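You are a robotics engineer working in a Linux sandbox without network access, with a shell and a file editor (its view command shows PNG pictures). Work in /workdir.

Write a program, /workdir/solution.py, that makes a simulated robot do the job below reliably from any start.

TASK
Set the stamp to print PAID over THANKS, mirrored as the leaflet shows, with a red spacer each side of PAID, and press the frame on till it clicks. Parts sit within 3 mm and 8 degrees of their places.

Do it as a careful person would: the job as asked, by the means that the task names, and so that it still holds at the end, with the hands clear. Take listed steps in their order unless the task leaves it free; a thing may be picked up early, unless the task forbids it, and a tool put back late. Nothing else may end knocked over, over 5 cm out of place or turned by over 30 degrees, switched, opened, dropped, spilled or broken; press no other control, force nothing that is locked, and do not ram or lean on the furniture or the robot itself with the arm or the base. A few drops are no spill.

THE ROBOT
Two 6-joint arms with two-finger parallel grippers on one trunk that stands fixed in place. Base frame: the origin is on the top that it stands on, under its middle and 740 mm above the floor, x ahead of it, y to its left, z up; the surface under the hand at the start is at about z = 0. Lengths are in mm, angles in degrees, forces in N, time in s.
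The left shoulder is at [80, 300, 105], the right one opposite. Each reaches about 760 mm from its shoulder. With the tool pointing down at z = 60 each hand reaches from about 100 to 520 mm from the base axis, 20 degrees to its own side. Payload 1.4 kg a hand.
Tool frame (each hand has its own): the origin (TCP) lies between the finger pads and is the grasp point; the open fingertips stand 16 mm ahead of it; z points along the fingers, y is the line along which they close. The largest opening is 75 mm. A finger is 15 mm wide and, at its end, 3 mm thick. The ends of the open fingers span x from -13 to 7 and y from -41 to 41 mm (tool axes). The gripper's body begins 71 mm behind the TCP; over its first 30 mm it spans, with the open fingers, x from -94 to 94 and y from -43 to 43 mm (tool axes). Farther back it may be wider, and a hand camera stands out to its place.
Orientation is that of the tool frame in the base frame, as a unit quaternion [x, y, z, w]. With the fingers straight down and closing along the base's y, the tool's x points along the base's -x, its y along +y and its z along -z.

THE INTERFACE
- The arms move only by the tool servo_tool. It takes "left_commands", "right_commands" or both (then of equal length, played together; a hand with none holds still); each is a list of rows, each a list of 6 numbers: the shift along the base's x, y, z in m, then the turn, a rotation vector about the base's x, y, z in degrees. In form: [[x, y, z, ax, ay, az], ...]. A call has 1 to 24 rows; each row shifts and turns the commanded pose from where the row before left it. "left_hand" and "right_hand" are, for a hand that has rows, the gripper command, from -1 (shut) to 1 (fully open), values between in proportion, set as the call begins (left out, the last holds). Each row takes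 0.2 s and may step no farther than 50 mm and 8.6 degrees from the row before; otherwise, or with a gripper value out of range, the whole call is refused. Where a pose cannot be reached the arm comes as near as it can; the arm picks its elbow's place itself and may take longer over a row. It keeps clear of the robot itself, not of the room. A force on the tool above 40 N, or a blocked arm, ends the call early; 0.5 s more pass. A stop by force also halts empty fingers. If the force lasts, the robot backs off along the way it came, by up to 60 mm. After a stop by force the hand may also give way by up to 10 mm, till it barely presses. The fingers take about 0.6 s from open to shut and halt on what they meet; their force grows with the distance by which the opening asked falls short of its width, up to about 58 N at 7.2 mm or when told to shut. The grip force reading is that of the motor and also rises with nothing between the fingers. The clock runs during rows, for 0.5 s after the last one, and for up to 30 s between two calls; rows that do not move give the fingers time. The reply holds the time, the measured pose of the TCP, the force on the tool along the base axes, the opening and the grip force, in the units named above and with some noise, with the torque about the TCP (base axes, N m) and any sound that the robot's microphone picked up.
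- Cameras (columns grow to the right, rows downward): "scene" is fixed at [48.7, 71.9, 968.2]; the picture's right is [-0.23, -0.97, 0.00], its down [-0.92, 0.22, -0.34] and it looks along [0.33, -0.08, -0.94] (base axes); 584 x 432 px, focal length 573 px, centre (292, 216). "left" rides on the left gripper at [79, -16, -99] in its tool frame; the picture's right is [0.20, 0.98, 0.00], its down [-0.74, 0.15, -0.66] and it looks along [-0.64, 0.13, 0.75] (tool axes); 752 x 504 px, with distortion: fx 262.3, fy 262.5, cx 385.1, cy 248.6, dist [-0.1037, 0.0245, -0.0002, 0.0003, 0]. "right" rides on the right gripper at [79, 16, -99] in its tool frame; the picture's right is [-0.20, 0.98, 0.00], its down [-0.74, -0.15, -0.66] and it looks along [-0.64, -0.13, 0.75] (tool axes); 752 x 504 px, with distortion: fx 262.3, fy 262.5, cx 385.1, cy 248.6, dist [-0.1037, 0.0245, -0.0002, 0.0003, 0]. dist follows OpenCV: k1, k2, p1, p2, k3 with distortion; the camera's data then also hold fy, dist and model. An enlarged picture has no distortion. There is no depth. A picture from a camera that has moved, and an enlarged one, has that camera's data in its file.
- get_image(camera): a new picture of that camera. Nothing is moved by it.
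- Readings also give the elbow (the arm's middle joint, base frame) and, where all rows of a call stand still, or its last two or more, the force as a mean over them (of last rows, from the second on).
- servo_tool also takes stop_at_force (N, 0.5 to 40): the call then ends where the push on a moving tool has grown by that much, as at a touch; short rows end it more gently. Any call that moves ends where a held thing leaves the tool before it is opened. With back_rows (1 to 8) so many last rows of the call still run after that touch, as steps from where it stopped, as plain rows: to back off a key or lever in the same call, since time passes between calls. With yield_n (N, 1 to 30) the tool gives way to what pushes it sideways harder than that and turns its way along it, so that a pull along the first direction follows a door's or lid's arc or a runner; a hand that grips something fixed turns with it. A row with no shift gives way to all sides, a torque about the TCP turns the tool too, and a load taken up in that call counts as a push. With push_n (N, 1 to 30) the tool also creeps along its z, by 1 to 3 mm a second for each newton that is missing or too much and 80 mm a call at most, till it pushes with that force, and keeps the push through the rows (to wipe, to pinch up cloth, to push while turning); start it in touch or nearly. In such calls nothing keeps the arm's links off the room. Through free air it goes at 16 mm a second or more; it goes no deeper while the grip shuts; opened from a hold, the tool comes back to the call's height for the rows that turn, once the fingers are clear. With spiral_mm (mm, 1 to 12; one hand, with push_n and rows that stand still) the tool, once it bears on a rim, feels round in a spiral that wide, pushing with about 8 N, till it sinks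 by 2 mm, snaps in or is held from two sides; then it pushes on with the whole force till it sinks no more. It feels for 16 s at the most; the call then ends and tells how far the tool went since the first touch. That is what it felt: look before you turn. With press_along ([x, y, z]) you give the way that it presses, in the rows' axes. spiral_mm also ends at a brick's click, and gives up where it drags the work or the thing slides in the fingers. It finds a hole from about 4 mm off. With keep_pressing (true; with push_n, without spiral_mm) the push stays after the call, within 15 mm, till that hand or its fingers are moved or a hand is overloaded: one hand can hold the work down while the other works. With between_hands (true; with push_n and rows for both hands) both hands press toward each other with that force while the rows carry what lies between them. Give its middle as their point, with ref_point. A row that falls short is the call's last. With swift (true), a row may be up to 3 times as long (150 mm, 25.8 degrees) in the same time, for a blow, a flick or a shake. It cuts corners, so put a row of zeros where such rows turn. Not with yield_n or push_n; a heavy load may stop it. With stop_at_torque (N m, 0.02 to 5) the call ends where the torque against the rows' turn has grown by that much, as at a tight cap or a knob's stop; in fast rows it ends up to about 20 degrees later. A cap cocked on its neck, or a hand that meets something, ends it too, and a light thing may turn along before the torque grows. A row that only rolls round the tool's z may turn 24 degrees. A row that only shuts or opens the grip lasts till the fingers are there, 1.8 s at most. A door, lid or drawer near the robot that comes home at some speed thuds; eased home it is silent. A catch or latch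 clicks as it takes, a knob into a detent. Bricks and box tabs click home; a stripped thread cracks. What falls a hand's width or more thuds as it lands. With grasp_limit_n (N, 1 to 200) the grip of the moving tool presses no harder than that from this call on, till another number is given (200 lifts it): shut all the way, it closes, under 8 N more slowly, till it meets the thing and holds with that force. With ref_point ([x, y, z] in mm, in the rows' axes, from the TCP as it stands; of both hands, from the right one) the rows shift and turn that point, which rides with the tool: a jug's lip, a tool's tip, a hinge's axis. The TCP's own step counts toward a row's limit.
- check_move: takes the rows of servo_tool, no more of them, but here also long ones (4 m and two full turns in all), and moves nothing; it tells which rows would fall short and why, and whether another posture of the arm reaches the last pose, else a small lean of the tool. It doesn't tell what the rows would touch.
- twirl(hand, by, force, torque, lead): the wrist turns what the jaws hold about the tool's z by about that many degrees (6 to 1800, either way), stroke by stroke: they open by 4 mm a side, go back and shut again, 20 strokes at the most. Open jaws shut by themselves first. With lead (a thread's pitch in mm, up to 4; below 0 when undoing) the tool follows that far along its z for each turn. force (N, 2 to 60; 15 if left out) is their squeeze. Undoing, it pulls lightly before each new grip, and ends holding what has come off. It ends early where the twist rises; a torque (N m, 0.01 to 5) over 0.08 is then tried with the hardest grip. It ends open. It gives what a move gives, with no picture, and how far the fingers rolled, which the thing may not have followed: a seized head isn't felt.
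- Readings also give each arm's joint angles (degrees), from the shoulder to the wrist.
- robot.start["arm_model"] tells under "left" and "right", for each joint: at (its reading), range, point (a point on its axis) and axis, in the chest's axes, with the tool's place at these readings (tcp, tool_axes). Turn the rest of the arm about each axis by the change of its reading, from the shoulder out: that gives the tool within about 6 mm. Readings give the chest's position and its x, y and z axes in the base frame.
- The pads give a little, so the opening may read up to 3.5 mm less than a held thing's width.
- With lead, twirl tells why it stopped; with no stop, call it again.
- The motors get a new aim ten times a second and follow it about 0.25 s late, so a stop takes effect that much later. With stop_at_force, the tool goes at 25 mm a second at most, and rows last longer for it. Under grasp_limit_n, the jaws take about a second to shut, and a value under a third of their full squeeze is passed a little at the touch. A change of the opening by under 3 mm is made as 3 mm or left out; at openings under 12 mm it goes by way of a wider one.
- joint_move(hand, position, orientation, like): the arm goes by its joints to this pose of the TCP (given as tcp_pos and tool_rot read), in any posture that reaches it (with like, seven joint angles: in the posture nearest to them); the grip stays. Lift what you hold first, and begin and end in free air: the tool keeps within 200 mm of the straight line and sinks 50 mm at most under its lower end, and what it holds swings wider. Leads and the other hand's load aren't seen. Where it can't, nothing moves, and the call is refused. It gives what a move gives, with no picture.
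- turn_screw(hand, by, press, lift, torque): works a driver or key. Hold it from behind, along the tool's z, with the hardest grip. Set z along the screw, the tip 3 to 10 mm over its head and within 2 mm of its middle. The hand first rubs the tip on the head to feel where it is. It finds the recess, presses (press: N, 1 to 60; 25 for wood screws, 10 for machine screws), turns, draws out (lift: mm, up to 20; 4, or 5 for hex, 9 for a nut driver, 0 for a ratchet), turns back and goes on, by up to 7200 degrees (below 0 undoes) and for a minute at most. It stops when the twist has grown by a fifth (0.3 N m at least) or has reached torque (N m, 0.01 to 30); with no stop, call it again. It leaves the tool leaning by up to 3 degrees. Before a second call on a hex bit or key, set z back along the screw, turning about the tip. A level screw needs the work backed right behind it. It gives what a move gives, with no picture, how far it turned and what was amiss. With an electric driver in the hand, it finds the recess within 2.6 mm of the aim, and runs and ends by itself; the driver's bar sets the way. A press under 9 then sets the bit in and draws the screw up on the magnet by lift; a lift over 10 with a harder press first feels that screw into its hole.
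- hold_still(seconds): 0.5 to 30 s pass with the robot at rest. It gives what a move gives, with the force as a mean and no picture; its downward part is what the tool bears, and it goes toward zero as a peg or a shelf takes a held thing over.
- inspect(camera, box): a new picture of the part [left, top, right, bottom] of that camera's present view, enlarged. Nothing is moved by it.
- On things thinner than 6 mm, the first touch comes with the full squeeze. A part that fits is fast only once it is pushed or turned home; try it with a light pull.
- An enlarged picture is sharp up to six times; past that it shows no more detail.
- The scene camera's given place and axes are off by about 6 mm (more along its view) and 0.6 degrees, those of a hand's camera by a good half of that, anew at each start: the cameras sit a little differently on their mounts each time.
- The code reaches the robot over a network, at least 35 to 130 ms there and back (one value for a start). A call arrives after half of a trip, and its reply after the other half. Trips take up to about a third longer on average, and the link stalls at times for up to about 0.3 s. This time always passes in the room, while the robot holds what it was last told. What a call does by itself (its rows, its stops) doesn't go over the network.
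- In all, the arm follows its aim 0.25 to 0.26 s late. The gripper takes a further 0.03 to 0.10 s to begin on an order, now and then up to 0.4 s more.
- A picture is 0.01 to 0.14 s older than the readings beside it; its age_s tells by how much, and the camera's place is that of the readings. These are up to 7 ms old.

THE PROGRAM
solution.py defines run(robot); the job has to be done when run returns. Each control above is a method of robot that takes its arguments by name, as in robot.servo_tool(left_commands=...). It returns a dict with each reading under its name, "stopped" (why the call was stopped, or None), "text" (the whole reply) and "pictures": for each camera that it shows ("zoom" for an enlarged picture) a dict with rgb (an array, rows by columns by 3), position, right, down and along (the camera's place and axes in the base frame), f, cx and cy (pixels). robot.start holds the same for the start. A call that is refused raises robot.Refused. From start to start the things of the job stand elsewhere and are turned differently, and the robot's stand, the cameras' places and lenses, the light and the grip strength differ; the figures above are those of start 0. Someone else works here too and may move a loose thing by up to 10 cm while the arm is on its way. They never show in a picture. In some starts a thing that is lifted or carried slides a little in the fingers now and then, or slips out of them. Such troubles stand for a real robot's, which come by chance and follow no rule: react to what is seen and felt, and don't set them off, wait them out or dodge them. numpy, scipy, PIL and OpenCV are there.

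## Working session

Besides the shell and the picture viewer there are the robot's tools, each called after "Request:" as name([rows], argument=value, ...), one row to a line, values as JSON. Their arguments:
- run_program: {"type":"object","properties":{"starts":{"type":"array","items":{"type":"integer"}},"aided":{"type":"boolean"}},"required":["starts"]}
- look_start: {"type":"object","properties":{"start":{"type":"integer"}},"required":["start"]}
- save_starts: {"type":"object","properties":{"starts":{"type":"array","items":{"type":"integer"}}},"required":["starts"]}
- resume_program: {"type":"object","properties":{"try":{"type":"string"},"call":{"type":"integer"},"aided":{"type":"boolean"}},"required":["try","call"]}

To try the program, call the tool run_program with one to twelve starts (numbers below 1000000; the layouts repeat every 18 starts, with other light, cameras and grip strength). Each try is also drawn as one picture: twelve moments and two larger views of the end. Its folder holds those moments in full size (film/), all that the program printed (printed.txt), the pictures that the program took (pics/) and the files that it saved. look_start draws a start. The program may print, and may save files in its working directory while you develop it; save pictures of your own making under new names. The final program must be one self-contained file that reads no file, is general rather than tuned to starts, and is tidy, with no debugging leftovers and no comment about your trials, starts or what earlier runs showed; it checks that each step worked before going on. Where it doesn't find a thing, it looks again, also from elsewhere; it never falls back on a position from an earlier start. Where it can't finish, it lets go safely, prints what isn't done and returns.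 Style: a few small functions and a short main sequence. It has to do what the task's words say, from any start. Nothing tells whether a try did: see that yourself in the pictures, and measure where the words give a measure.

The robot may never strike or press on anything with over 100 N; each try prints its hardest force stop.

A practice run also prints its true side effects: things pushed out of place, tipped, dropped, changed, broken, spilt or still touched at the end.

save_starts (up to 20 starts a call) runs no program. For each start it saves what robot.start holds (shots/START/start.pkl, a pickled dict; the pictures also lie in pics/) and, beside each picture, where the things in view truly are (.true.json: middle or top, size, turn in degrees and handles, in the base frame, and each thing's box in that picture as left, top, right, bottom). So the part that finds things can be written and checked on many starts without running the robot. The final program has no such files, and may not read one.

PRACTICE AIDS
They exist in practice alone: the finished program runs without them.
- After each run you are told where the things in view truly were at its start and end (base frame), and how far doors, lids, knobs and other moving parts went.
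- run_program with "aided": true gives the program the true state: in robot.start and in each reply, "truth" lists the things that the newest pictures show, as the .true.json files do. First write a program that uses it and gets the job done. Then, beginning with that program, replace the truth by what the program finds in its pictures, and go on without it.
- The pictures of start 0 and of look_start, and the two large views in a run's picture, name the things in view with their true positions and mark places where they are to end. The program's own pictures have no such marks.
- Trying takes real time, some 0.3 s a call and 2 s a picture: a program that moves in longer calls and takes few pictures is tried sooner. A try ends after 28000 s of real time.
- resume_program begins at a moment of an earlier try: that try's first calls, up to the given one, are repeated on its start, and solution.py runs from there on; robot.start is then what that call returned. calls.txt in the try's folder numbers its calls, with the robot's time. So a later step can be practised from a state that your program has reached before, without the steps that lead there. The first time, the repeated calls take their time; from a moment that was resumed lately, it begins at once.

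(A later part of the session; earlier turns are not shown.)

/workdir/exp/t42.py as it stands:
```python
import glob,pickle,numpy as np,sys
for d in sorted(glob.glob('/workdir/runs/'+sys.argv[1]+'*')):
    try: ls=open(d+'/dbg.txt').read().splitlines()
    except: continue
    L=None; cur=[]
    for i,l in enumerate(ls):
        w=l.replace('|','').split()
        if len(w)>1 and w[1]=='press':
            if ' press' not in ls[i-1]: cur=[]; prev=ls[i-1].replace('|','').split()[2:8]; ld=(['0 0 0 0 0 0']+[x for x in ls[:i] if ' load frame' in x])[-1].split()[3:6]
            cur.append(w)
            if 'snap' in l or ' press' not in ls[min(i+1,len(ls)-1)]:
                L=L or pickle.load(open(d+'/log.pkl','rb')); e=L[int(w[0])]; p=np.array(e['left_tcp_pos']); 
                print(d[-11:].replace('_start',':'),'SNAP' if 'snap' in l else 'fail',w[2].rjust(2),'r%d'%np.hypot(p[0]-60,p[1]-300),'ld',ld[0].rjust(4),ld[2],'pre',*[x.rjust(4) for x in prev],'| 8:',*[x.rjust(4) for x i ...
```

Request:
run_program(starts=[90,105,106,111,113,107,104,103,99,110,115,102], aided=true)

```text
start 90: the program ran to its end; ended at 1430 s after 1421 calls; force stops 0; side effects: none; picture: runs/029_start90/film.png
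truly, at the start (base frame, mm): stamp mount middle [336.0, 84.0, 18.0], turned -28.0 degrees; blank spacer middle [388.0, 0.0, 7.0], turned -9.0 degrees; letter p block middle [489.0, 3.0, 7.0], turned -168.0 degrees; letter a block middle [477.0, -249.0, 21.0], turned -79.0 degrees; letter i block middle [263.0, -268.0, 21.0], turned 28.0 degrees; letter d block middle [88.0, -117.0, 13.0], turned 53.0 degrees; blank spacer middle [484.0, -65.0, 19.0], turned 79.0 degrees; letter t block middle [111.0, -45.0, 13.0], turned 151.0 degrees; letter h block middle [408.0, -270.0, 21.0], turned 86.0 degrees; letter a block middle [389.0, -59.0, 21.0], turned 76.0 degrees; letter n block middle [314.0, -183.0, 21.0], turned -108.0 degrees; letter k block middle [341.0, -99.0, 21.0], turned 35.0 degrees; letter s block middle [162.0, -233.0, 13.0], turned 100.0 degrees; type frame middle [454.0, -128.0, 13.0], turned 1.0 degrees; letter l block middle [365.0, -178.0, 21.0], turned 176.0 degrees; type board middle [370.0, -150.0, 4.0], turned -90.0 degrees
truly, at the end (base frame, mm): stamp mount middle [336.0, 85.0, 18.0], turned -28.0 degrees; blank spacer middle [374.0, 82.0, 37.0], turned -28.0 degrees; letter p block middle [361.0, 88.0, 39.0], turned -28.0 degrees; letter a block middle [334.0, 68.0, 39.0], turned -28.0 degrees; letter i block middle [337.0, 102.0, 39.0], turned 152.0 degrees; letter d block middle [324.0, 108.0, 39.0], turned -28.0 degrees; blank spacer middle [312.0, 115.0, 37.0], turned 152.0 degrees; letter t block middle [359.0, 55.0, 39.0], turned -28.0 degrees; letter h block middle [347.0, 61.0, 39.0], turned 152.0 degrees; letter a block middle [349.0, 95.0, 39.0], turned -28.0 degrees; letter n block middle [322.0, 75.0, 39.0], turned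 -28.0 degrees; letter k block middle [310.0, 81.0, 39.0], turned -28.0 degrees; letter s block middle [297.0, 88.0, 39.0], turned 152.0 degrees; type frame middle [336.0, 85.0, 40.0], turned 151.0 degrees; letter l block middle [365.0, -178.0, 21.0], turned 176.0 degrees; letter e block middle [310.0, -122.0, 21.0], turned -91.0 degrees
Done: the blocks are in and the frame has clicked.
calls 1422 cpu 234

start 105: the program ran to its end; ended at 1438 s after 1448 calls; force stops 0; side effects: none; picture: runs/029_start105/film.png
truly, at the start (base frame, mm): stamp mount middle [346.0, 146.0, 18.0], turned -14.0 degrees; blank spacer middle [460.0, 16.0, 19.0], turned -116.0 degrees; letter p block middle [383.0, 51.0, 7.0], turned 90.0 degrees; letter a block middle [310.0, -13.0, 21.0], turned 16.0 degrees; letter i block middle [303.0, -246.0, 13.0], turned -62.0 degrees; letter d block middle [40.0, -162.0, 13.0], turned 15.0 degrees; blank spacer middle [326.0, -137.0, 19.0], turned 15.0 degrees; letter t block middle [193.0, -27.0, 7.0], turned -2.0 degrees; letter h block middle [464.0, -67.0, 21.0], turned -40.0 degrees; letter a block middle [424.0, -221.0, 21.0], turned 32.0 degrees; letter n block middle [428.0, -23.0, 21.0], turned 112.0 degrees; letter k block middle [232.0, 21.0, 21.0], turned 8.0 degrees; letter s block middle [158.0, -13.0, 13.0], turned -37.0 degrees; type frame middle [509.0, -154.0, 13.0], turned -127.0 degrees; letter l block middle [365.0, -128.0, 21.0], turned 176.0 degrees; stamp leaflet middle [627.0, 285.0, 133.0], turned -90.0 degrees
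truly, at the end (base frame, mm): stamp mount middle [346.0, 146.0, 18.0], turned -14.0 degrees; blank spacer middle [315.0, 170.0, 37.0], turned 166.0 degrees; letter p block middle [369.0, 156.0, 39.0], turned -14.0 degrees; letter a block middle [356.0, 160.0, 39.0], turned -14.0 degrees; letter i block middle [342.0, 163.0, 39.0], turned -14.0 degrees; letter d block middle [329.0, 166.0, 39.0], turned -14.0 degrees; blank spacer middle [383.0, 152.0, 37.0], turned 166.0 degrees; letter t block middle [376.0, 122.0, 39.0], turned -14.0 degrees; letter h block middle [362.0, 126.0, 39.0], turned -14.0 degrees; letter a block middle [348.0, 129.0, 39.0], turned -14.0 degrees; letter n block middle [335.0, 133.0, 39.0], turned -14.0 degrees; letter k block middle [321.0, 136.0, 39.0], turned -14.0 degrees; letter s block middle [308.0, 139.0, 39.0], turned -14.0 degrees; type frame middle [346.0, 146.0, 40.0], turned -14.0 degrees; letter l block middle [365.0, -128.0, 21.0], turned 175.0 degrees; type board middle [370.0, -100.0, 4.0], turned -90.0 degrees
Done: the blocks are in and the frame has clicked.
calls 1449 cpu 283

start 106: the program ran to its end; ended at 1433 s after 1343 calls; force stops 0; side effects: none; picture: runs/029_start106/film.png
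truly, at the start (base frame, mm): stamp mount middle [352.0, 128.0, 18.0], turned 49.0 degrees; blank spacer middle [407.0, -71.0, 19.0], turned 170.0 degrees; letter p block middle [473.0, 15.0, 21.0], turned -56.0 degrees; letter a block middle [434.0, -29.0, 21.0], turned 39.0 degrees; letter i block middle [198.0, -214.0, 7.0], turned 94.0 degrees; letter d block middle [251.0, -144.0, 21.0], turned 169.0 degrees; blank spacer middle [360.0, 45.0, 7.0], turned -107.0 degrees; letter t block middle [295.0, -217.0, 21.0], turned -97.0 degrees; letter h block middle [507.0, -209.0, 21.0], turned 47.0 degrees; letter a block middle [344.0, -65.0, 21.0], turned 136.0 degrees; letter n block middle [414.0, -126.0, 21.0], turned 51.0 degrees; letter k block middle [326.0, -201.0, 21.0], turned 84.0 degrees; letter s block middle [154.0, -228.0, 13.0], turned 109.0 degrees; type frame middle [510.0, -127.0, 13.0], turned 134.0 degrees; letter l block middle [365.0, -128.0, 21.0], turned 176.0 degrees; stamp leaflet middle [625.0, 253.0, 133.0], turned -89.0 degrees
truly, at the end (base frame, mm): stamp mount middle [352.0, 128.0, 18.0], turned 49.0 degrees; blank spacer middle [316.0, 111.0, 37.0], turned 49.0 degrees; letter p block middle [353.0, 153.0, 39.0], turned 49.0 degrees; letter a block middle [367.0, 122.0, 39.0], turned 49.0 degrees; letter i block middle [335.0, 132.0, 39.0], turned 49.0 degrees; letter d block middle [326.0, 122.0, 39.0], turned 49.0 degrees; blank spacer middle [363.0, 164.0, 37.0], turned -132.0 degrees; letter t block middle [386.0, 144.0, 39.0], turned 49.0 degrees; letter h block middle [377.0, 133.0, 39.0], turned -131.0 degrees; letter a block middle [344.0, 143.0, 39.0], turned 49.0 degrees; letter n block middle [358.0, 112.0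, 39.0], turned -131.0 degrees; letter k block middle [349.0, 101.0, 39.0], turned 49.0 degrees; letter s block middle [340.0, 91.0, 39.0], turned -131.0 degrees; type frame middle [352.0, 128.0, 40.0], turned -131.0 degrees; letter l block middle [365.0, -126.0, 21.0], turned 175.0 degrees; type board middle [370.0, -98.0, 4.0], turned -90.0 degrees
Done: the blocks are in and the frame has clicked.
calls 1344 cpu 229

start 111: the program ran to its end; ended at 1472 s after 1414 calls; force stops 0; side effects: none; picture: runs/029_start111/film.png
truly, at the start (base frame, mm): stamp mount middle [329.0, 18.0, 18.0], turned 166.0 degrees; blank spacer middle [508.0, -320.0, 19.0], turned 174.0 degrees; letter p block middle [349.0, -190.0, 21.0], turned 70.0 degrees; letter a block middle [430.0, -255.0, 21.0], turned 35.0 degrees; letter i block middle [289.0, -344.0, 13.0], turned -69.0 degrees; letter d block middle [130.0, -335.0, 13.0], turned 53.0 degrees; blank spacer middle [406.0, -52.0, 7.0], turned -85.0 degrees; letter t block middle [76.0, -134.0, 13.0], turned 82.0 degrees; letter h block middle [350.0, -323.0, 21.0], turned 115.0 degrees; letter a block middle [499.0, -102.0, 21.0], turned 22.0 degrees; letter n block middle [452.0, -299.0, 21.0], turned -28.0 degrees; letter k block middle [399.0, -219.0, 21.0], turned -176.0 degrees; letter s block middle [174.0, -88.0, 13.0], turned 60.0 degrees; type frame middle [485.0, -200.0, 13.0], turned -90.0 degrees; letter l block middle [365.0, -228.0, 21.0], turned 176.0 degrees; type board middle [370.0, -200.0, 4.0], turned -90.0 degrees
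truly, at the end (base frame, mm): stamp mount middle [329.0, 18.0, 18.0], turned 166.0 degrees; blank spacer middle [298.0, 42.0, 37.0], turned 166.0 degrees; letter p block middle [352.0, 28.0, 39.0], turned -14.0 degrees; letter a block middle [331.0, 2.0, 39.0], turned -14.0 degrees; letter i block middle [325.0, 35.0, 39.0], turned 166.0 degrees; letter d block middle [312.0, 38.0, 39.0], turned -14.0 degrees; blank spacer middle [366.0, 24.0, 37.0], turned -14.0 degrees; letter t block middle [359.0, -5.0, 39.0], turned -15.0 degrees; letter h block middle [345.0, -2.0, 39.0], turned -14.0 degrees; letter a block middle [339.0, 31.0, 39.0], turned -14.0 degrees; letter n block middle [318.0, 5.0, 39.0], turned 166.0 degrees; letter k block middle [304.0, 8.0, 39.0], turned -14.0 degrees; letter s block middle [291.0, 12.0, 39.0], turned 166.0 degrees; type frame middle [329.0, 18.0, 40.0], turned -15.0 degrees; letter l block middle [365.0, -228.0, 21.0], turned 176.0 degrees; letter e block middle [310.0, -172.0, 21.0], turned -91.0 degrees
Done: the blocks are in and the frame has clicked.
calls 1415 cpu 296

start 113: the program ran to its end; ended at 2205 s after 2322 calls; force stops 0; side effects: none; picture: runs/029_start113/film.png
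truly, at the start (base frame, mm): stamp mount middle [199.0, 235.0, 18.0], turned -32.0 degrees; blank spacer middle [380.0, -137.0, 11.0], turned 153.0 degrees; letter p block middle [162.0, -77.0, 21.0], turned 118.0 degrees; letter a block middle [197.0, -197.0, 8.0], turned -8.0 degrees; letter i block middle [-87.0, 45.0, 13.0], turned 82.0 degrees; letter d block middle [73.0, -58.0, 21.0], turned -21.0 degrees; blank spacer middle [209.0, 69.0, 19.0], turned -177.0 degrees; letter t block middle [87.0, 51.0, 21.0], turned 56.0 degrees; letter h block middle [309.0, -164.0, 21.0], turned 159.0 degrees; letter a block middle [168.0, 68.0, 21.0], turned -175.0 degrees; letter n block middle [266.0, 98.0, 8.0], turned 0.0 degrees; letter k block middle [340.0, -95.0, 21.0], turned 35.0 degrees; letter s block middle [85.0, 16.0, 21.0], turned -13.0 degrees; type frame middle [327.0, -14.0, 13.0], turned 92.0 degrees; stamp leaflet middle [482.0, 212.0, 133.0], turned -90.0 degrees; letter l block middle [215.0, -78.0, 21.0], turned 176.0 degrees
truly, at the end (base frame, mm): stamp mount middle [199.0, 235.0, 18.0], turned -32.0 degrees; blank spacer middle [236.0, 231.0, 37.0], turned -32.0 degrees; letter p block middle [224.0, 238.0, 39.0], turned -32.0 degrees; letter a block middle [196.0, 219.0, 39.0], turned -32.0 degrees; letter i block middle [201.0, 253.0, 39.0], turned -32.0 degrees; letter d block middle [189.0, 260.0, 39.0], turned -32.0 degrees; blank spacer middle [177.0, 267.0, 37.0], turned -32.0 degrees; letter t block middle [220.0, 204.0, 39.0], turned -32.0 degrees; letter h block middle [208.0, 212.0, 39.0], turned -32.0 degrees; letter a block middle [212.0, 245.0, 39.0], turned -32.0 degrees; letter n block middle [184.0, 227.0, 39.0],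 turned 148.0 degrees; letter k block middle [172.0, 234.0, 39.0], turned -32.0 degrees; letter s block middle [160.0, 241.0, 39.0], turned -32.0 degrees; type frame middle [199.0, 235.0, 40.0], turned -32.0 degrees; stamp leaflet middle [498.0, 210.0, 133.0], turned -92.0 degrees; letter l block middle [219.0, -77.0, 21.0], turned 175.0 degrees
Done: the blocks are in and the frame has clicked.
calls 2323 cpu 465

start 107: the program ran to its end; ended at 1512 s after 1422 calls; force stops 0; side effects: none; picture: runs/029_start107/film.png
truly, at the start (base frame, mm): stamp mount middle [348.0, 37.0, 18.0], turned 5.0 degrees; blank spacer middle [396.0, -309.0, 19.0], turned 48.0 degrees; letter p block middle [433.0, -121.0, 21.0], turned -135.0 degrees; letter a block middle [497.0, -107.0, 21.0], turned 54.0 degrees; letter i block middle [285.0, -135.0, 21.0], turned -45.0 degrees; letter d block middle [120.0, -172.0, 13.0], turned 105.0 degrees; blank spacer middle [340.0, -54.0, 7.0], turned 7.0 degrees; letter t block middle [44.0, -113.0, 13.0], turned -37.0 degrees; letter h block middle [453.0, -76.0, 21.0], turned 106.0 degrees; letter a block middle [511.0, -324.0, 21.0], turned -22.0 degrees; letter n block middle [365.0, -98.0, 21.0], turned 53.0 degrees; letter k block middle [452.0, -344.0, 7.0], turned 22.0 degrees; letter s block middle [224.0, -86.0, 21.0], turned 119.0 degrees; type frame middle [513.0, -224.0, 13.0], turned 65.0 degrees; letter l block middle [365.0, -228.0, 21.0], turned 176.0 degrees; type board middle [370.0, -200.0, 4.0], turned -90.0 degrees
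truly, at the end (base frame, mm): stamp mount middle [348.0, 37.0, 18.0], turned 5.0 degrees; blank spacer middle [311.0, 50.0, 37.0], turned -175.0 degrees; letter p block middle [367.0, 54.0, 39.0], turned 5.0 degrees; letter a block middle [353.0, 53.0, 39.0], turned 5.0 degrees; letter i block middle [339.0, 52.0, 39.0], turned 5.0 degrees; letter d block middle [325.0, 51.0, 39.0], turned 5.0 degrees; blank spacer middle [381.0, 55.0, 37.0], turned 5.0 degrees; letter t block middle [383.0, 25.0, 39.0], turned 4.0 degrees; letter h block middle [369.0, 24.0, 39.0], turned -175.0 degrees; letter a block middle [355.0, 22.0, 39.0], turned 5.0 degrees; letter n block middle [341.0, 21.0, 39.0], turned -175.0 degrees; letter k block middle [327.0, 20.0, 39.0], turned 5.0 degrees; letter s block middle [313.0, 19.0, 39.0], turned -175.0 degrees; type frame middle [348.0, 37.0, 40.0], turned -175.0 degrees; letter l block middle [364.0, -232.0, 21.0], turned 176.0 degrees; letter e block middle [309.0, -177.0, 21.0], turned -91.0 degrees
Done: the blocks are in and the frame has clicked.
calls 1423 cpu 247

start 104: the program ran to its end; ended at 1683 s after 1601 calls; force stops 0; side effects: none; picture: runs/029_start104/film.png
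truly, at the start (base frame, mm): stamp mount middle [208.0, 153.0, 18.0], turned 149.0 degrees; blank spacer middle [322.0, -192.0, 19.0], turned -159.0 degrees; letter p block middle [425.0, 52.0, 7.0], turned -164.0 degrees; letter a block middle [283.0, -221.0, 21.0], turned -100.0 degrees; letter i block middle [116.0, -187.0, 13.0], turned 136.0 degrees; letter d block middle [184.0, -166.0, 21.0], turned 76.0 degrees; blank spacer middle [281.0, -126.0, 19.0], turned 109.0 degrees; letter t block middle [129.0, -67.0, 13.0], turned 87.0 degrees; letter h block middle [338.0, -64.0, 21.0], turned -75.0 degrees; letter a block middle [376.0, -221.0, 21.0], turned 111.0 degrees; letter n block middle [446.0, -191.0, 21.0], turned 29.0 degrees; letter k block middle [411.0, -243.0, 7.0], turned -14.0 degrees; letter s block middle [79.0, -69.0, 13.0], turned 1.0 degrees; type frame middle [408.0, -71.0, 13.0], turned -67.0 degrees; stamp leaflet middle [580.0, 193.0, 133.0], turned -89.0 degrees; letter l block middle [315.0, -128.0, 21.0], turned 176.0 degrees
truly, at the end (base frame, mm): stamp mount middle [207.0, 153.0, 18.0], turned 149.0 degrees; blank spacer middle [245.0, 149.0, 37.0], turned -31.0 degrees; letter p block middle [233.0, 156.0, 39.0], turned -31.0 degrees; letter a block middle [221.0, 163.0, 39.0], turned -31.0 degrees; letter i block middle [209.0, 170.0, 39.0], turned -31.0 degrees; letter d block middle [197.0, 177.0, 39.0], turned -31.0 degrees; blank spacer middle [185.0, 185.0, 37.0], turned 149.0 degrees; letter t block middle [229.0, 122.0, 39.0], turned -31.0 degrees; letter h block middle [217.0, 130.0, 39.0], turned -31.0 degrees; letter a block middle [205.0, 137.0, 39.0], turned -31.0 degrees; letter n block middle [193.0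, 144.0, 39.0], turned 149.0 degrees; letter k block middle [181.0, 151.0, 39.0], turned -31.0 degrees; letter s block middle [169.0, 158.0, 39.0], turned -31.0 degrees; type frame middle [207.0, 153.0, 40.0], turned 149.0 degrees; letter l block middle [315.0, -128.0, 21.0], turned 176.0 degrees; type board middle [320.0, -100.0, 4.0], turned -90.0 degrees
Done: the blocks are in and the frame has clicked.
calls 1602 cpu 294

start 103: the program ran to its end; ended at 1362 s after 1383 calls; force stops 0; side effects: none; picture: runs/029_start103/film.png
truly, at the start (base frame, mm): stamp mount middle [311.0, 120.0, 18.0], turned 174.0 degrees; blank spacer middle [443.0, -1.0, 19.0], turned -18.0 degrees; letter p block middle [343.0, -69.0, 21.0], turned -153.0 degrees; letter a block middle [457.0, -67.0, 21.0], turned -154.0 degrees; letter i block middle [259.0, -251.0, 8.0], turned 30.0 degrees; letter d block middle [283.0, -249.0, 13.0], turned 141.0 degrees; blank spacer middle [329.0, -110.0, 19.0], turned -106.0 degrees; letter t block middle [201.0, -59.0, 7.0], turned -102.0 degrees; letter h block middle [332.0, -235.0, 13.0], turned 79.0 degrees; letter a block middle [413.0, -89.0, 21.0], turned -180.0 degrees; letter n block middle [365.0, -184.0, 21.0], turned -174.0 degrees; letter k block middle [416.0, -199.0, 21.0], turned -17.0 degrees; letter s block middle [80.0, -50.0, 13.0], turned -88.0 degrees; type frame middle [500.0, -179.0, 13.0], turned 11.0 degrees; letter l block middle [365.0, -128.0, 21.0], turned 176.0 degrees; type board middle [370.0, -100.0, 4.0], turned -90.0 degrees
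truly, at the end (base frame, mm): stamp mount middle [310.0, 120.0, 18.0], turned 174.0 degrees; blank spacer middle [276.0, 139.0, 37.0], turned -6.0 degrees; letter p block middle [332.0, 133.0, 39.0], turned -6.0 degrees; letter a block middle [315.0, 104.0, 39.0], turned -6.0 degrees; letter i block middle [304.0, 136.0, 39.0], turned -6.0 degrees; letter d block middle [290.0, 138.0, 39.0], turned -6.0 degrees; blank spacer middle [346.0, 132.0, 37.0], turned 174.0 degrees; letter t block middle [343.0, 101.0, 39.0], turned -6.0 degrees; letter h block middle [329.0, 103.0, 39.0], turned 174.0 degrees; letter a block middle [318.0, 135.0, 39.0], turned -6.0 degrees; letter n block middle [301.0, 106.0, 39.0], turned -6.0 degrees; letter k block middle [287.0, 107.0, 39.0], turned -6.0 degrees; letter s block middle [273.0, 108.0, 39.0], turned 174.0 degrees; type frame middle [310.0, 120.0, 40.0], turned 174.0 degrees; letter l block middle [365.0, -128.0, 21.0], turned 176.0 degrees; type board middle [370.0, -100.0, 4.0], turned -90.0 degrees
Done: the blocks are in and the frame has clicked.
calls 1384 cpu 235

start 99: the program ran to its end; ended at 1096 s after 1055 calls; force stops 0; side effects: none; picture: runs/029_start99/film.png
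truly, at the start (base frame, mm): stamp mount middle [285.0, 198.0, 18.0], turned 58.0 degrees; blank spacer middle [302.0, -17.0, 19.0], turned 77.0 degrees; letter p block middle [452.0, -138.0, 21.0], turned -35.0 degrees; letter a block middle [268.0, -129.0, 21.0], turned -99.0 degrees; letter i block middle [80.0, 30.0, 13.0], turned -42.0 degrees; letter d block middle [138.0, -51.0, 13.0], turned -135.0 degrees; blank spacer middle [269.0, 62.0, 19.0], turned -34.0 degrees; letter t block middle [174.0, 55.0, 21.0], turned -75.0 degrees; letter h block middle [402.0, -171.0, 21.0], turned -53.0 degrees; letter a block middle [355.0, -164.0, 21.0], turned 33.0 degrees; letter n block middle [430.0, 61.0, 21.0], turned -165.0 degrees; letter k block middle [287.0, -169.0, 21.0], turned -14.0 degrees; letter s block middle [33.0, -160.0, 13.0], turned 42.0 degrees; type frame middle [435.0, -50.0, 13.0], turned -90.0 degrees; stamp leaflet middle [570.0, 220.0, 133.0], turned -90.0 degrees; letter l block middle [315.0, -78.0, 21.0], turned 176.0 degrees
truly, at the end (base frame, mm): stamp mount middle [285.0, 198.0, 18.0], turned 58.0 degrees; blank spacer middle [290.0, 235.0, 37.0], turned -122.0 degrees; letter p block middle [283.0, 223.0, 39.0], turned 58.0 degrees; letter a block middle [275.0, 211.0, 39.0], turned 58.0 degrees; letter i block middle [268.0, 199.0, 39.0], turned -122.0 degrees; letter d block middle [260.0, 188.0, 39.0], turned 58.0 degrees; blank spacer middle [253.0, 176.0, 37.0], turned 58.0 degrees; letter t block middle [316.0, 219.0, 39.0], turned 58.0 degrees; letter h block middle [309.0, 207.0, 39.0], turned -122.0 degrees; letter a block middle [301.0, 195.0, 39.0], turned 58.0 degrees; letter n block middle [294.0, 183.0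, 39.0], turned -122.0 degrees; letter k block middle [287.0, 171.0, 39.0], turned 58.0 degrees; letter s block middle [279.0, 159.0, 39.0], turned -122.0 degrees; type frame middle [285.0, 198.0, 40.0], turned -122.0 degrees; letter l block middle [315.0, -78.0, 21.0], turned 175.0 degrees; type board middle [320.0, -50.0, 4.0], turned -90.0 degrees
Done: the blocks are in and the frame has clicked.
calls 1056 cpu 194

start 110: the program ran to its end; ended at 1553 s after 1479 calls; force stops 1, the hardest at 40 N; side effects: none; picture: runs/029_start110/film.png
truly, at the start (base frame, mm): stamp mount middle [293.0, 79.0, 18.0], turned 55.0 degrees; blank spacer middle [419.0, -58.0, 19.0], turned -141.0 degrees; letter p block middle [426.0, -201.0, 21.0], turned 59.0 degrees; letter a block middle [416.0, -141.0, 21.0], turned -171.0 degrees; letter i block middle [165.0, -36.0, 13.0], turned 45.0 degrees; blank spacer middle [346.0, -295.0, 7.0], turned -110.0 degrees; letter t block middle [302.0, -198.0, 21.0], turned -62.0 degrees; letter h block middle [364.0, -220.0, 21.0], turned -12.0 degrees; letter a block middle [198.0, -27.0, 7.0], turned 171.0 degrees; letter n block middle [547.0, -270.0, 8.0], turned -93.0 degrees; letter k block middle [310.0, -234.0, 21.0], turned -83.0 degrees; letter s block middle [301.0, -37.0, 21.0], turned 64.0 degrees; type frame middle [506.0, -166.0, 13.0], turned 175.0 degrees; letter l block middle [365.0, -178.0, 21.0], turned 176.0 degrees; type board middle [370.0, -150.0, 4.0], turned -90.0 degrees; letter e block middle [310.0, -122.0, 21.0], turned -91.0 degrees
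truly, at the end (base frame, mm): stamp mount middle [293.0, 79.0, 18.0], turned 55.0 degrees; blank spacer middle [327.0, 99.0, 37.0], turned -125.0 degrees; letter p block middle [294.0, 53.0, 39.0], turned -126.0 degrees; letter a block middle [303.0, 65.0, 39.0], turned -126.0 degrees; letter i block middle [311.0, 76.0, 39.0], turned 54.0 degrees; letter d block middle [319.0, 87.0, 39.0], turned -126.0 degrees; blank spacer middle [286.0, 42.0, 37.0], turned -126.0 degrees; letter t block middle [261.0, 60.0, 39.0], turned -125.0 degrees; letter h block middle [269.0, 71.0, 39.0], turned 55.0 degrees; letter a block middle [277.0, 83.0, 39.0], turned -125.0 degrees; letter n block middle [285.0, 94.0, 39.0], turned -125.0 degrees; letter k block middle [293.0, 106.0, 39.0], turned -125.0 degrees; letter s block middle [302.0, 117.0, 39.0], turned 55.0 degrees; type frame middle [293.0, 79.0, 40.0], turned -125.0 degrees; letter l block middle [365.0, -178.0, 21.0], turned 175.0 degrees; letter e block middle [310.0, -122.0, 21.0], turned -91.0 degrees
Done: the blocks are in and the frame has clicked.
calls 1480 cpu 310

start 115: the program ran to its end; ended at 1522 s after 1463 calls; force stops 0; side effects: none; picture: runs/029_start115/film.png
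truly, at the start (base frame, mm): stamp mount middle [267.0, 72.0, 18.0], turned 92.0 degrees; blank spacer middle [418.0, -139.0, 19.0], turned -92.0 degrees; letter p block middle [474.0, -269.0, 21.0], turned 27.0 degrees; letter a block middle [347.0, -297.0, 7.0], turned 175.0 degrees; letter i block middle [245.0, -293.0, 7.0], turned -23.0 degrees; letter d block middle [202.0, -145.0, 7.0], turned -97.0 degrees; blank spacer middle [433.0, -74.0, 19.0], turned 142.0 degrees; letter t block middle [160.0, -49.0, 13.0], turned 32.0 degrees; letter h block middle [514.0, -228.0, 21.0], turned 167.0 degrees; letter a block middle [471.0, -63.0, 21.0], turned 78.0 degrees; letter n block middle [422.0, -240.0, 21.0], turned -95.0 degrees; letter k block middle [420.0, -298.0, 8.0], turned -170.0 degrees; letter s block middle [273.0, -204.0, 21.0], turned 107.0 degrees; type frame middle [485.0, -150.0, 13.0], turned -90.0 degrees; stamp leaflet middle [544.0, 224.0, 133.0], turned -107.0 degrees; letter l block middle [365.0, -178.0, 21.0], turned 176.0 degrees
truly, at the end (base frame, mm): stamp mount middle [267.0, 72.0, 18.0], turned 92.0 degrees; blank spacer middle [283.0, 38.0, 37.0], turned -87.0 degrees; letter p block middle [283.0, 53.0, 39.0], turned -88.0 degrees; letter a block middle [251.0, 65.0, 39.0], turned -88.0 degrees; letter i block middle [282.0, 81.0, 39.0], turned 92.0 degrees; letter d block middle [281.0, 95.0, 39.0], turned -88.0 degrees; blank spacer middle [280.0, 109.0, 37.0], turned 92.0 degrees; letter t block middle [252.0, 37.0, 39.0], turned -87.0 degrees; letter h block middle [252.0, 51.0, 39.0], turned -88.0 degrees; letter a block middle [282.0, 67.0, 39.0], turned -88.0 degrees; letter n block middle [251.0, 79.0, 39.0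], turned -88.0 degrees; letter k block middle [250.0, 93.0, 39.0], turned -88.0 degrees; letter s block middle [250.0, 107.0, 39.0], turned 92.0 degrees; type frame middle [267.0, 72.0, 40.0], turned -88.0 degrees; letter l block middle [367.0, -178.0, 21.0], turned 176.0 degrees; letter e block middle [312.0, -122.0, 21.0], turned -91.0 degrees
Done: the blocks are in and the frame has clicked.
calls 1464 cpu 315

start 102: the program ran to its end; ended at 1417 s after 1350 calls; force stops 0; side effects: none; picture: runs/029_start102/film.png
truly, at the start (base frame, mm): stamp mount middle [268.0, 209.0, 18.0], turned -77.0 degrees; blank spacer middle [414.0, -95.0, 19.0], turned 155.0 degrees; letter p block middle [431.0, 17.0, 21.0], turned 139.0 degrees; letter a block middle [334.0, -125.0, 21.0], turned -134.0 degrees; letter i block middle [181.0, -19.0, 13.0], turned -120.0 degrees; letter d block middle [232.0, -18.0, 21.0], turned -173.0 degrees; blank spacer middle [543.0, -70.0, 7.0], turned -7.0 degrees; letter t block middle [232.0, -91.0, 21.0], turned 76.0 degrees; letter h block middle [345.0, 43.0, 8.0], turned 5.0 degrees; letter a block middle [426.0, -182.0, 21.0], turned 80.0 degrees; letter n block middle [314.0, -6.0, 21.0], turned 37.0 degrees; letter k block middle [485.0, -34.0, 21.0], turned 111.0 degrees; letter s block middle [289.0, -245.0, 13.0], turned 154.0 degrees; type frame middle [515.0, -169.0, 13.0], turned 154.0 degrees; letter l block middle [365.0, -128.0, 21.0], turned 176.0 degrees; type board middle [370.0, -100.0, 4.0], turned -90.0 degrees
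truly, at the end (base frame, mm): stamp mount middle [268.0, 210.0, 18.0], turned -77.0 degrees; blank spacer middle [275.0, 248.0, 37.0], turned -77.0 degrees; letter p block middle [288.0, 194.0, 39.0], turned -77.0 degrees; letter a block middle [285.0, 208.0, 39.0], turned -77.0 degrees; letter i block middle [282.0, 221.0, 39.0], turned -77.0 degrees; letter d block middle [279.0, 235.0, 39.0], turned -77.0 degrees; blank spacer middle [291.0, 180.0, 37.0], turned -77.0 degrees; letter t block middle [261.0, 173.0, 39.0], turned -77.0 degrees; letter h block middle [258.0, 187.0, 39.0], turned -77.0 degrees; letter a block middle [254.0, 201.0, 39.0], turned -77.0 degrees; letter n block middle [251.0, 214.0, 39.0], turned -77.0 degrees; letter k block middle [248.0, 228.0, 39.0], turned -77.0 degrees; letter s block middle [245.0, 242.0, 39.0], turned -77.0 degrees; type frame middle [268.0, 210.0, 40.0], turned -77.0 degrees; letter l block middle [365.0, -128.0, 21.0], turned 176.0 degrees; type board middle [370.0, -100.0, 4.0], turned -90.0 degrees
Done: the blocks are in and the frame has clicked.
calls 1351 cpu 233
```

```bash
cd /workdir; ls runs/029_start110 | head -20; grep SETBACK runs/029_start*/dbg.txt | sed 's/runs.029_start//; s/.dbg.txt//'; cd exp; python t42.py 029; grep -h "eased\|beside" ../runs/029_start*/dbg.txt
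```

```text
calls.txt
dbg.txt
film
film.png
log.pkl
pics
printed.txt
solution.py
102:736 SETBACK the K has moved in the fingers
102:909 SETBACK the A is not where it was
102:1201 SETBACK the T did not enter the channel
104:162 SETBACK the spacer is not where it was
105:222 SETBACK the D is not where it was
105:1201 SETBACK the left hand did not get down to the unread block
107:208 SETBACK the D is not where it was
107:227 SETBACK the D is not where it was
107:1197 SETBACK the left hand has no grip on the T
107:1222 SETBACK the right hand did not get down to the T
110:163 SETBACK the spacer is not where it was
110:832 SETBACK the unread block is not where it was
111:289 SETBACK the D has moved in the fingers
111:331 SETBACK the I is not where it was
111:346 SETBACK the I is not where it was
113:1505 SETBACK the S is not in the fingers
115:207 SETBACK the unread block is not where it was
90:1163 SETBACK the T is not in the fingers
99:289 SETBACK the A is not where it was
99:306 SETBACK the A is not where it was
29:102 SNAP 18 r229 ld  2.9 12.7 pre  0.7  0.4  2.1 -1.3 -1.2  0.4 | 8: -0.1  1.2  0.1 -1.2 -1.3  0.4 | end  0.4  1.7 -2.2 -0.6 -2.1 18.7
29:103 SNAP 18 r314 ld  3.4 12.8 pre  0.8  0.5  4.8 -0.5 -0.3  0.2 | 8:  1.2  0.6 -0.6 -0.7 -0.6  0.4 | end  1.4  0.8 -2.7 -1.2 -1.7 19.0
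29:104 SNAP 16 r205 ld  3.7 13.2 pre  0.7  0.8  5.0  0.2  0.0  0.2 | 8:  2.6  0.4 -1.9  0.3 -0.8  0.1 | end  2.4  0.6 -2.8  0.4 -1.2 18.1
29:105 SNAP 18 r327 ld  3.5 12.7 pre  0.2  0.5  4.5 -0.9 -0.2  0.1 | 8:  0.5  0.4  0.5 -0.9 -0.5  0.1 | end  0.8  0.3 -1.7 -0.9 -2.5 17.0
29:106 SNAP 16 r340 ld  3.8 13.1 pre -0.7 -0.4  5.7  0.8 -0.6 -0.1 | 8: -0.9 -1.0  0.9  0.6 -0.4 -0.2 | end -0.9 -0.6 -0.6  0.2 -0.6 14.5
29:107 SNAP 18 r386 ld  4.0 12.3 pre  0.8  0.5  5.1 -0.4 -0.5  0.1 | 8:  0.8  0.7  2.6 -1.1 -1.1  0.2 | end -0.1  1.3 -0.8 -2.8 -1.9 17.8
29:110 SNAP 16 r321 ld  3.2 12.3 pre -0.6 -0.2  5.2 -0.7  0.2 -0.5 | 8: -1.6 -0.5  0.4 -0.3  0.4 -0.5 | end -1.5 -1.1 -1.0  0.5  0.1 14.7
29:111 SNAP 16 r381 ld  1.7 13.3 pre  1.5  0.4  3.6 -0.3 -1.1  0.1 | 8:  2.6  0.3 -0.4 -0.6 -2.0 -0.0 | end  2.6  1.1 -2.4 -0.8 -3.0 15.5
29:113 SNAP 18 r159 ld  5.1 14.1 pre -0.6  0.3  3.7 -0.5 -1.3 -0.0 | 8:  0.5  0.1  0.1 -0.4 -1.5 -0.0 | end  1.4 -0.1 -1.8  0.2 -2.0 18.3
29:115 SNAP 16 r313 ld  2.8 12.3 pre -0.7 -0.3  5.1  0.2 -0.8  0.1 | 8:  0.2  1.4 -0.6  0.7 -1.4  0.2 | end  1.0  1.4 -1.9  1.2 -1.7 16.1
029:90 SNAP 18 r356 ld  4.7 12.2 pre  0.4  0.1  2.5 -1.2  0.5 -0.1 | 8:  0.5  0.3  0.2 -1.2 -0.2 -0.2 | end  0.6  0.5 -2.3 -1.0 -1.9 16.1
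029:99 SNAP 16 r247 ld  2.0 12.6 pre -0.0  0.6  5.0  0.3  0.5  0.1 | 8:  0.0  0.2 -0.2  0.2  0.3  0.2 | end  0.6  0.7 -1.6 -0.0  0.1 15.2
498 beside frame 519.5 -171.4  14.1 | 516.8 -170.7  11.6 |
857 beside frame 516.6 -170.9  11.6 | 518.3 -168.7  13.3 |
1343 eased   0.5   1.9  -1.0  -0.6  -1.7   0.4 |  -1.0  -0.1   5.1 |
445 beside mount 299.3 111.6  36.6 | 312.3 112.9  34.9 |
495 beside frame 491.2 -167.4  12.9 | 491.2 -167.4  12.9 |
854 beside frame 488.6 -164.5  12.9 | 499.4 -184.4  12.6 |
1376 eased   1.4   1.2  -1.8  -1.1  -1.3   0.3 |  -2.6   0.1   6.5 |
156 beside mount 206.8 159.4  36.2 | 211.5 164.7  36.9 |
224 beside mount 207.4 158.9  35.7 | 210.1 163.9  36.6 |
657 beside mount 207.2 159.6  35.9 | 210.4 164.2  37.6 |
825 beside mount 207.7 159.9  35.7 | 211.3 166.9  43.1 |
903 beside mount 211.3 166.9  43.1 | 201.9 153.4  40.8 |
1191 beside mount 206.6 149.0  38.6 | 210.3 164.9  38.6 |
1278 beside mount 207.8 160.0  35.7 | 210.8 165.9  40.9 |
1321 beside frame 412.0 -75.1  11.3 | 409.8 -73.5  12.9 |
1370 beside mount 206.3 149.0  38.4 | 211.0 165.3  39.6 |
1594 eased   2.1   1.1  -2.4   0.5  -1.1   0.2 |  -1.7  -0.8   4.6 |
238 beside mount 346.0 148.2  34.0 | 345.3 145.1  35.4 |
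1045 beside frame 520.4 -147.6  12.5 | 504.8 -157.7  13.2 |
1441 eased   0.7   0.7  -0.5  -0.7  -1.7   0.1 |  -2.7   0.8   5.1 |
568 beside mount 350.7 124.2  34.0 | 350.4 123.1  34.9 |
890 beside frame 506.1 -125.8  10.8 | 504.8 -142.0  10.4 |
1069 beside frame 505.9 -137.5  10.4 | 516.3 -130.0   9.9 |
1335 eased  -0.7  -0.5  -0.0   0.2  -0.6  -0.2 |   0.1   0.3   5.4 |
422 beside frame 507.2 -210.1  11.2 | 505.4 -230.9  10.7 |
1014 beside frame 499.9 -239.8  10.7 | 525.3 -225.9  20.1 |
1415 eased   0.3   0.9  -0.3  -2.0  -1.3   0.2 |  -0.9   0.6   6.9 |
363 beside frame 498.5 -161.9  13.7 | 504.1 -165.2  13.5 |
459 beside frame 504.3 -163.1  13.5 | 505.0 -165.7  13.3 |
890 beside frame 518.7 -170.6  13.3 | 507.3 -165.2  12.3 |
1471 eased  -1.4  -1.0  -0.4   0.2   0.1  -0.5 |  -2.0   1.7   6.4 |
524 beside frame 487.1 -201.0  12.6 | 485.3 -195.1  14.4 |
704 beside mount 332.1  32.2  33.4 | 326.7  23.9  36.7 |
750 beside mount 323.5  26.5  36.5 | 337.4  36.3  39.7 |
847 beside frame 480.4 -193.6  14.4 | 484.6 -197.4  11.4 |
939 beside frame 485.7 -196.3  11.4 | 485.5 -198.7  11.9 |
1030 beside frame 485.5 -198.7  11.9 | 485.3 -198.7  12.3 |
1407 eased   2.7   1.1  -2.1  -0.6  -2.6  -0.1 |  -2.6   0.3   6.7 |
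335 beside frame 313.7 -16.6  12.8 | 327.0 -12.0  15.4 |
1791 beside frame 331.8 -11.7  12.9 | 327.1 -13.4  12.9 |
1965 beside frame 329.4 -11.6  12.9 | 328.8 -13.2  15.4 |
2097 beside frame 332.3 -10.9  13.6 | 329.7 -13.5  14.6 |
2314 eased   0.4   0.0  -0.7   0.1  -1.7   0.4 |  -1.9   0.1   5.9 |
113 beside frame 493.1 -143.0  15.4 | 481.6 -135.1  15.0 |
360 beside mount 276.0  74.1  37.9 | 270.6  70.1  39.3 |
506 beside frame 481.6 -135.1  15.0 | 484.1 -137.5  17.0 |
700 beside frame 479.2 -131.0  17.0 | 483.9 -137.7  12.9 |
750 beside mount 274.7  73.7  38.0 | 275.9  69.9  37.2 |
1221 beside frame 489.5 -144.1  12.9 | 487.1 -141.2  17.1 |
1456 eased   0.8   1.5  -1.4   1.2  -1.7   0.2 |  -0.9   0.3   5.8 |
108 beside frame 454.5 -133.6  11.9 | 454.6 -121.0  16.9 |
378 beside frame 454.6 -121.0  16.9 | 454.5 -112.3  17.2 |
558 beside mount 337.2  83.6  35.3 | 329.1  93.7  38.3 |
1413 eased   0.2   1.0  -1.4  -0.8  -1.3   0.2 |  -2.1   0.7   6.3 |
410 beside frame 437.7 -28.9  13.7 | 435.0 -47.7  13.1 |
1048 eased   0.0   0.8  -1.3   0.0   0.2  -0.0 |   0.5  -0.1   3.3 |
```

```bash
cd /workdir/exp; cat t33.py t35.py calls.py show.py; grep -v "align\|sink\|close\|find\|cap \|load" ../runs/029_start113/dbg.txt | cut -c1-260
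```

```text
from dev import *
for d in sorted(glob.glob(f'/workdir/runs/{sys.argv[1]}*')):
    L=pickle.load(open(d+'/log.pkl','rb')); out=[]; last=None; mv=[]
    for e in L:
        if e['kind']=='servo_tool' and 'push_n' not in e['args']:
            h='left' if 'left_commands' in e['args'] else 'right'; f=norm(e[h+'_ft_force'])
            if f>9: out.append((e['n'],h[0],round(f),round(e[h+'_tcp_pos'][2])))
        for t in e.get('truth') or []:
            if 'board' in t['name']:
                c=np.array(t['centre'])
                if last is not None and norm(c-last)>1.5: mv.append((e['n'],(c-last)[:2]))
                last=c
    print(d[-7:],out[:14],mv)
from dev import *
for d in sorted(glob.glob('/workdir/runs/02[2345]*')):
    if not os.path.exists(d+'/log.pkl'): continue
    L=pickle.load(open(d+'/log.pkl','rb'))
    for l in open(d+'/dbg.txt'):
        if 'not in the fingers' in l and 'SETBACK' in l and l[0].isdigit():
            n=int(l.split()[0]); e=L[n]; a=e['args']; h='left' if 'left_commands' in a else 'right'
            g=max(x['n'] for x in L[:n+1] if x['kind']=='servo_tool' and x['args'].get(h+'_hand')==-1)
            print(d[-11:],n,l.split()[3],h[0],'calls since grip',n-g,len(a[h+'_commands']),e[h+'_tcp_pos'],e['stopped'],e.get('heard'))
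# calls.py run lo-hi [thing]
from dev import *
L=load(sys.argv[1]); lo,hi=map(int,sys.argv[2].split('-')); who=sys.argv[3:] 
for e in L[lo:hi+1]:
    a=e['args']
    if e['kind']=='servo_tool':
        h='left' if 'left_commands' in a else 'right'
        c=np.array(a[h+'_commands']); print(e['n'],h[0],len(c),(c.sum(0)*[1000,1000,1000,1,1,1]).round(1),'' if a.get(h+'_hand') is None else 'g%.0f'%((a[h+'_hand']+1)*37.5),e[h+'_tcp_pos'],e[h+'_finger_gap'],e[h+'_ft_force'],e['stopped'] or '',[l for l in e['text'].splitlines() if 'sound' in l or 'hear' in l or 'click' in l or 'thud' in l] or '')
    elif e['kind']=='check_move': print(e['n'],'check',e['text'][:150])
    elif e['pics'] and who and e.get('truth'): print('   ',e['n'],[(tname(t),t['centre'],t['yaw'],t.get('tilt')) for t in e['truth'] if tname(t) in who])
# show.py run n1 n2 ... : pictures with noted fits
from dev import *
run=sys.argv[1]; L=load(run); a=sys.argv[2:]; s=.5; c=4
ns=[]
for x in a:
    if x.startswith('s='): s=float(x[2:])
    elif x.startswith('c='): c=int(x[2:])
    elif '-' in x: lo,hi=map(int,x.split('-')); ns+=[e['n'] for e in L[lo:hi+1] if 'T' in e.get('notes',{})]
    else: ns.append(max(e['n'] for e in L[:int(x)+1] if e['pics']))
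ims=[]
for n in ns:
    e=L[n]; v=mkview(run,e); im=np.ascontiguousarray(v.rgb[...,::-1]); txt=str(n)
    for k,val in e['notes'].items():
        if k.startswith('fit'): im=draw(v,k[3:].rstrip('0123456789'),val[0],im); txt+=f' {k[3:9]} {val[1]:.2f}'
    cv2.putText(im,txt,(5,28),0,.9,(0,255,255),2); ims.append(im)
sheet(ims,min(c,len(ims)),s=s)
100 things H[311, -158, 19] frame[311, -11, 13] P[155, -82, 20] L[204, -79, 19] E[159, -27, 19] S[80, 10, 18] spacer[209, 67, 17] K[334, -92, 20] spacer[375, -132, 10] D[61, -65, 19] unread block[193, -185, 6]* unread block[266, 96, 10]* A[167, 67, 22] T[83, 5
111 take left spacer 207.9  67.5  18.6 | 1.0
134 grip  -0.7  -0.3  -0.2  -0.2   0.2   0.1 |
163 take left D  68.2 -60.0  26.1 | 1.0
175 grip  -0.4  -0.3  -0.4  -0.1  -0.1  -0.1 |
204 take left unread block 264.3  98.2   7.9 | -0.04
215 grip   0.2  -0.3   1.4   0.1   0.2  -0.2 |
245 take left unread block 270.1 349.1   7.7 | 0.0
256 grip   0.7  -0.1   0.1   0.0  -0.0  -0.0 |
286 take left N 291.7 313.1  10.4 | 1.0
292 take right unread block 198.1 -198.6   7.5 | -0.0
302 grip   0.5  -0.0   0.1  -0.0   0.2  -0.2 |
335 beside frame 313.7 -16.6  12.8 | 327.0 -12.0  15.4 |
335 take left A 228.5 -15.2  23.1 | 1.0
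418 things K[350, -91, 19] frame[326, -15, 13] A[233, -17, 19] E[160, -27, 19] spacer[383, -137, 9] H[306, -161, 21] L[217, -75, 20] S[86, 13, 21] None[483, 180, 16] N[294, 316, 11] A[169, 68, 21] I[-90, 42, 21] T[85, 52, 28] mount[200, 236, 34]
426 take left I -91.6  44.5  21.5 | 1.0
437 grip  -0.9  -0.6   2.3   0.1   0.7   0.1 |
472 take left I 233.4 108.2  11.7 | 1.0
486 grip  -0.3  -0.2   0.9  -0.1   0.3  -0.3 |
514 take left A 167.9  69.0  21.9 | 1.0
525 grip  -0.5   0.5  -0.5  -0.5   0.0   0.1 |
557 take left P 160.5 -77.8  24.3 | 1.0
568 grip   0.6   0.0   0.7  -0.1   0.2   0.0 |
599 take left P 291.2 149.8  10.7 | 1.0
610 grip   0.2  -0.6   0.4  -0.4   0.2  -0.1 |
644 take right spacer 381.7 -136.3   8.5 | 1.0
654 grip  -0.2  -0.4   0.8  -0.1   0.5   0.2 |
684 take left spacer 146.5 -96.2  22.3 | 1.0
696 grip   0.1  -1.1   0.2  -0.2   0.2   0.0 |
726 take left S  84.2  16.3  23.8 | 1.0
736 grip  -0.2  -0.8   0.4   0.0   0.0   0.2 |
767 take left S 292.9 149.2  10.9 | 1.0
793 grip  -0.3   0.2  -0.0   0.7  -0.0  -0.0 |
827 take left S 291.4 148.9  10.5 | 1.0
846 grip   0.6   0.2   0.6   0.1   0.1  -0.2 |
878 take left S 292.5 148.9  10.4 | 1.0
897 grip  -0.5   0.3   0.5  -0.0  -0.1   0.0 |
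929 take left S 292.6 149.1  10.4 | 1.0
947 grip  -0.1   0.3   0.2  -0.1   0.1  -0.1 |
979 take left S 291.4 148.9  10.6 | 1.0
997 grip   0.8   0.2   0.3  -0.0  -0.2  -0.2 |
1029 take left S 293.8 150.0  10.5 | 1.0
1048 grip   0.5   0.1   1.1  -0.1   0.3  -0.0 |
1161 things A[228, -16, 19] E[161, -24, 20] K[347, -102, 20] frame[331, -21, 14] H[298, -156, 20] L[219, -84, 20] N[293, 316, 10] S[292, 150, 11] T[87, 51, 23] None[72, 76, 16] None[107, 66, 16] mount[200, 236, 32]
1165 take left S 291.7 149.3  10.9 | 1.0
1183 grip   1.1  -0.1  -0.5  -0.3   0.3   0.1 |
1215 take left S 293.6 147.9  10.5 | 1.0
1234 grip  -0.0   0.4   0.9  -0.1  -0.4  -0.1 |
1266 take left S 291.4 149.2  10.7 | 1.0
1284 grip   0.2  -0.1  -0.1  -0.1   0.2  -0.1 |
1316 take left S 291.5 149.2  10.4 | 1.0
1334 grip  -0.1   0.1   0.2  -0.1   0.0  -0.2 |
1368 take left S 292.3 149.1  10.3 | 1.0
1387 grip   1.4  -0.1   0.9  -0.1   0.1   0.0 |
1419 take left S 293.0 148.7  10.4 | 1.0
1437 grip   0.4   0.1   0.8   0.0  -0.2  -0.2 |
1469 take left S 293.7 149.4  10.3 | 1.0
1487 grip  -0.7  -0.5  -0.8  -0.2  -0.2  -0.0 |
1505 SETBACK the S is not in the fingers
1517 take left unread block 306.7 138.8   8.3 | -0.0
1527 grip  -0.3  -1.0   0.1  -0.1  -0.2  -0.2 |
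1560 take left unread block 290.5 148.3   6.7 | -0.0
1570 grip  -0.6   0.7  -0.1   0.1  -0.2   0.2 |
1598 take left S 312.4 185.9  10.0 | 1.0
1626 grip  -0.3  -0.3  -2.0   0.4   0.1   0.0 |
1663 take left S 335.8 207.7   8.1 | 1.0
1680 grip   0.0  -1.5   2.1   0.4  -0.0  -0.1 |
1786 things A[234, -19, 19] frame[332, -12, 13] E[160, -25, 19] K[348, -99, 19] H[304, -165, 21] L[220, -83, 20] None[416, 415, 16] N[291, 317, 12] T[90, 51, 22] mount[200, 236, 31]
1791 beside frame 331.8 -11.7  12.9 | 327.1 -13.4  12.9 |
1791 take right K 343.9 -94.1  19.1 | 1.0
1802 grip   1.6  -0.3   0.9   0.1   0.3  -0.3 |
1833 take left K 146.3 -98.1  24.8 | 1.0
1849 grip  -0.0   0.4   0.8  -0.1  -0.0   0.1 |
1881 take left K 329.7 229.0  11.0 | 1.0
1895 grip  -1.1  -1.0   0.6   0.1   0.5   0.2 |
1920 take left N 285.9 311.1  12.1 | 1.0
1933 grip   0.5  -0.1   0.0   0.3   0.0  -0.1 |
1965 beside frame 329.4 -11.6  12.9 | 328.8 -13.2  15.4 |
1965 take left A 230.8 -15.9  23.0 | 1.0
1976 grip  -0.2  -0.7   1.2  -0.1  -0.1   0.0 |
2008 take left A 291.0 310.1   9.6 | 1.0
2020 grip  -0.5  -1.9   1.9   0.4  -0.0   0.1 |
2053 take right H 312.6 -163.1  18.3 | 1.0
2063 grip   0.4  -0.1  -0.2  -0.2   0.1   0.3 |
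2097 beside frame 332.3 -10.9  13.6 | 329.7 -13.5  14.6 |
2097 take left H 228.5   5.2  22.6 | 1.0
2108 grip  -0.1  -0.7   0.2  -0.1   0.5   0.2 |
2140 take left T  89.1  51.8  23.2 | 1.0
2150 grip   0.9  -0.2  -0.2   0.1  -0.1  -0.1 |
2185 take left T 290.8 309.8   9.9 | 1.0
2197 grip   0.5   0.4   1.1  -0.0   0.1   0.3 |
2226 take right frame 331.7  -6.5  14.7 | 1.0
2237 grip  -0.6  -0.8   0.7   0.0   0.3   0.2 |
2268 take left frame 252.1   7.2  15.0 | 1.0
2282 grip  -1.4  -0.0  -0.6   0.1  -0.1  -0.3 |
2311 press 8   0.5   0.1   0.1  -0.4  -1.5  -0.0 |   1.3  -1.2   8.2 |    0.0   0.0   0.0 |
2312 press 16   1.1   0.1  -0.7  -0.4  -1.7  -0.0 |   2.9  -2.8  17.2 |    0.0   0.0   0.0 |
2313 press 18   1.4  -0.1  -1.8   0.2  -2.0   0.4 |  -0.8  -3.5  18.3 | snap   0.0   1.0   0.0 |
2314 eased   0.4   0.0  -0.7   0.1  -1.7   0.4 |  -1.9   0.1   5.9 |
```

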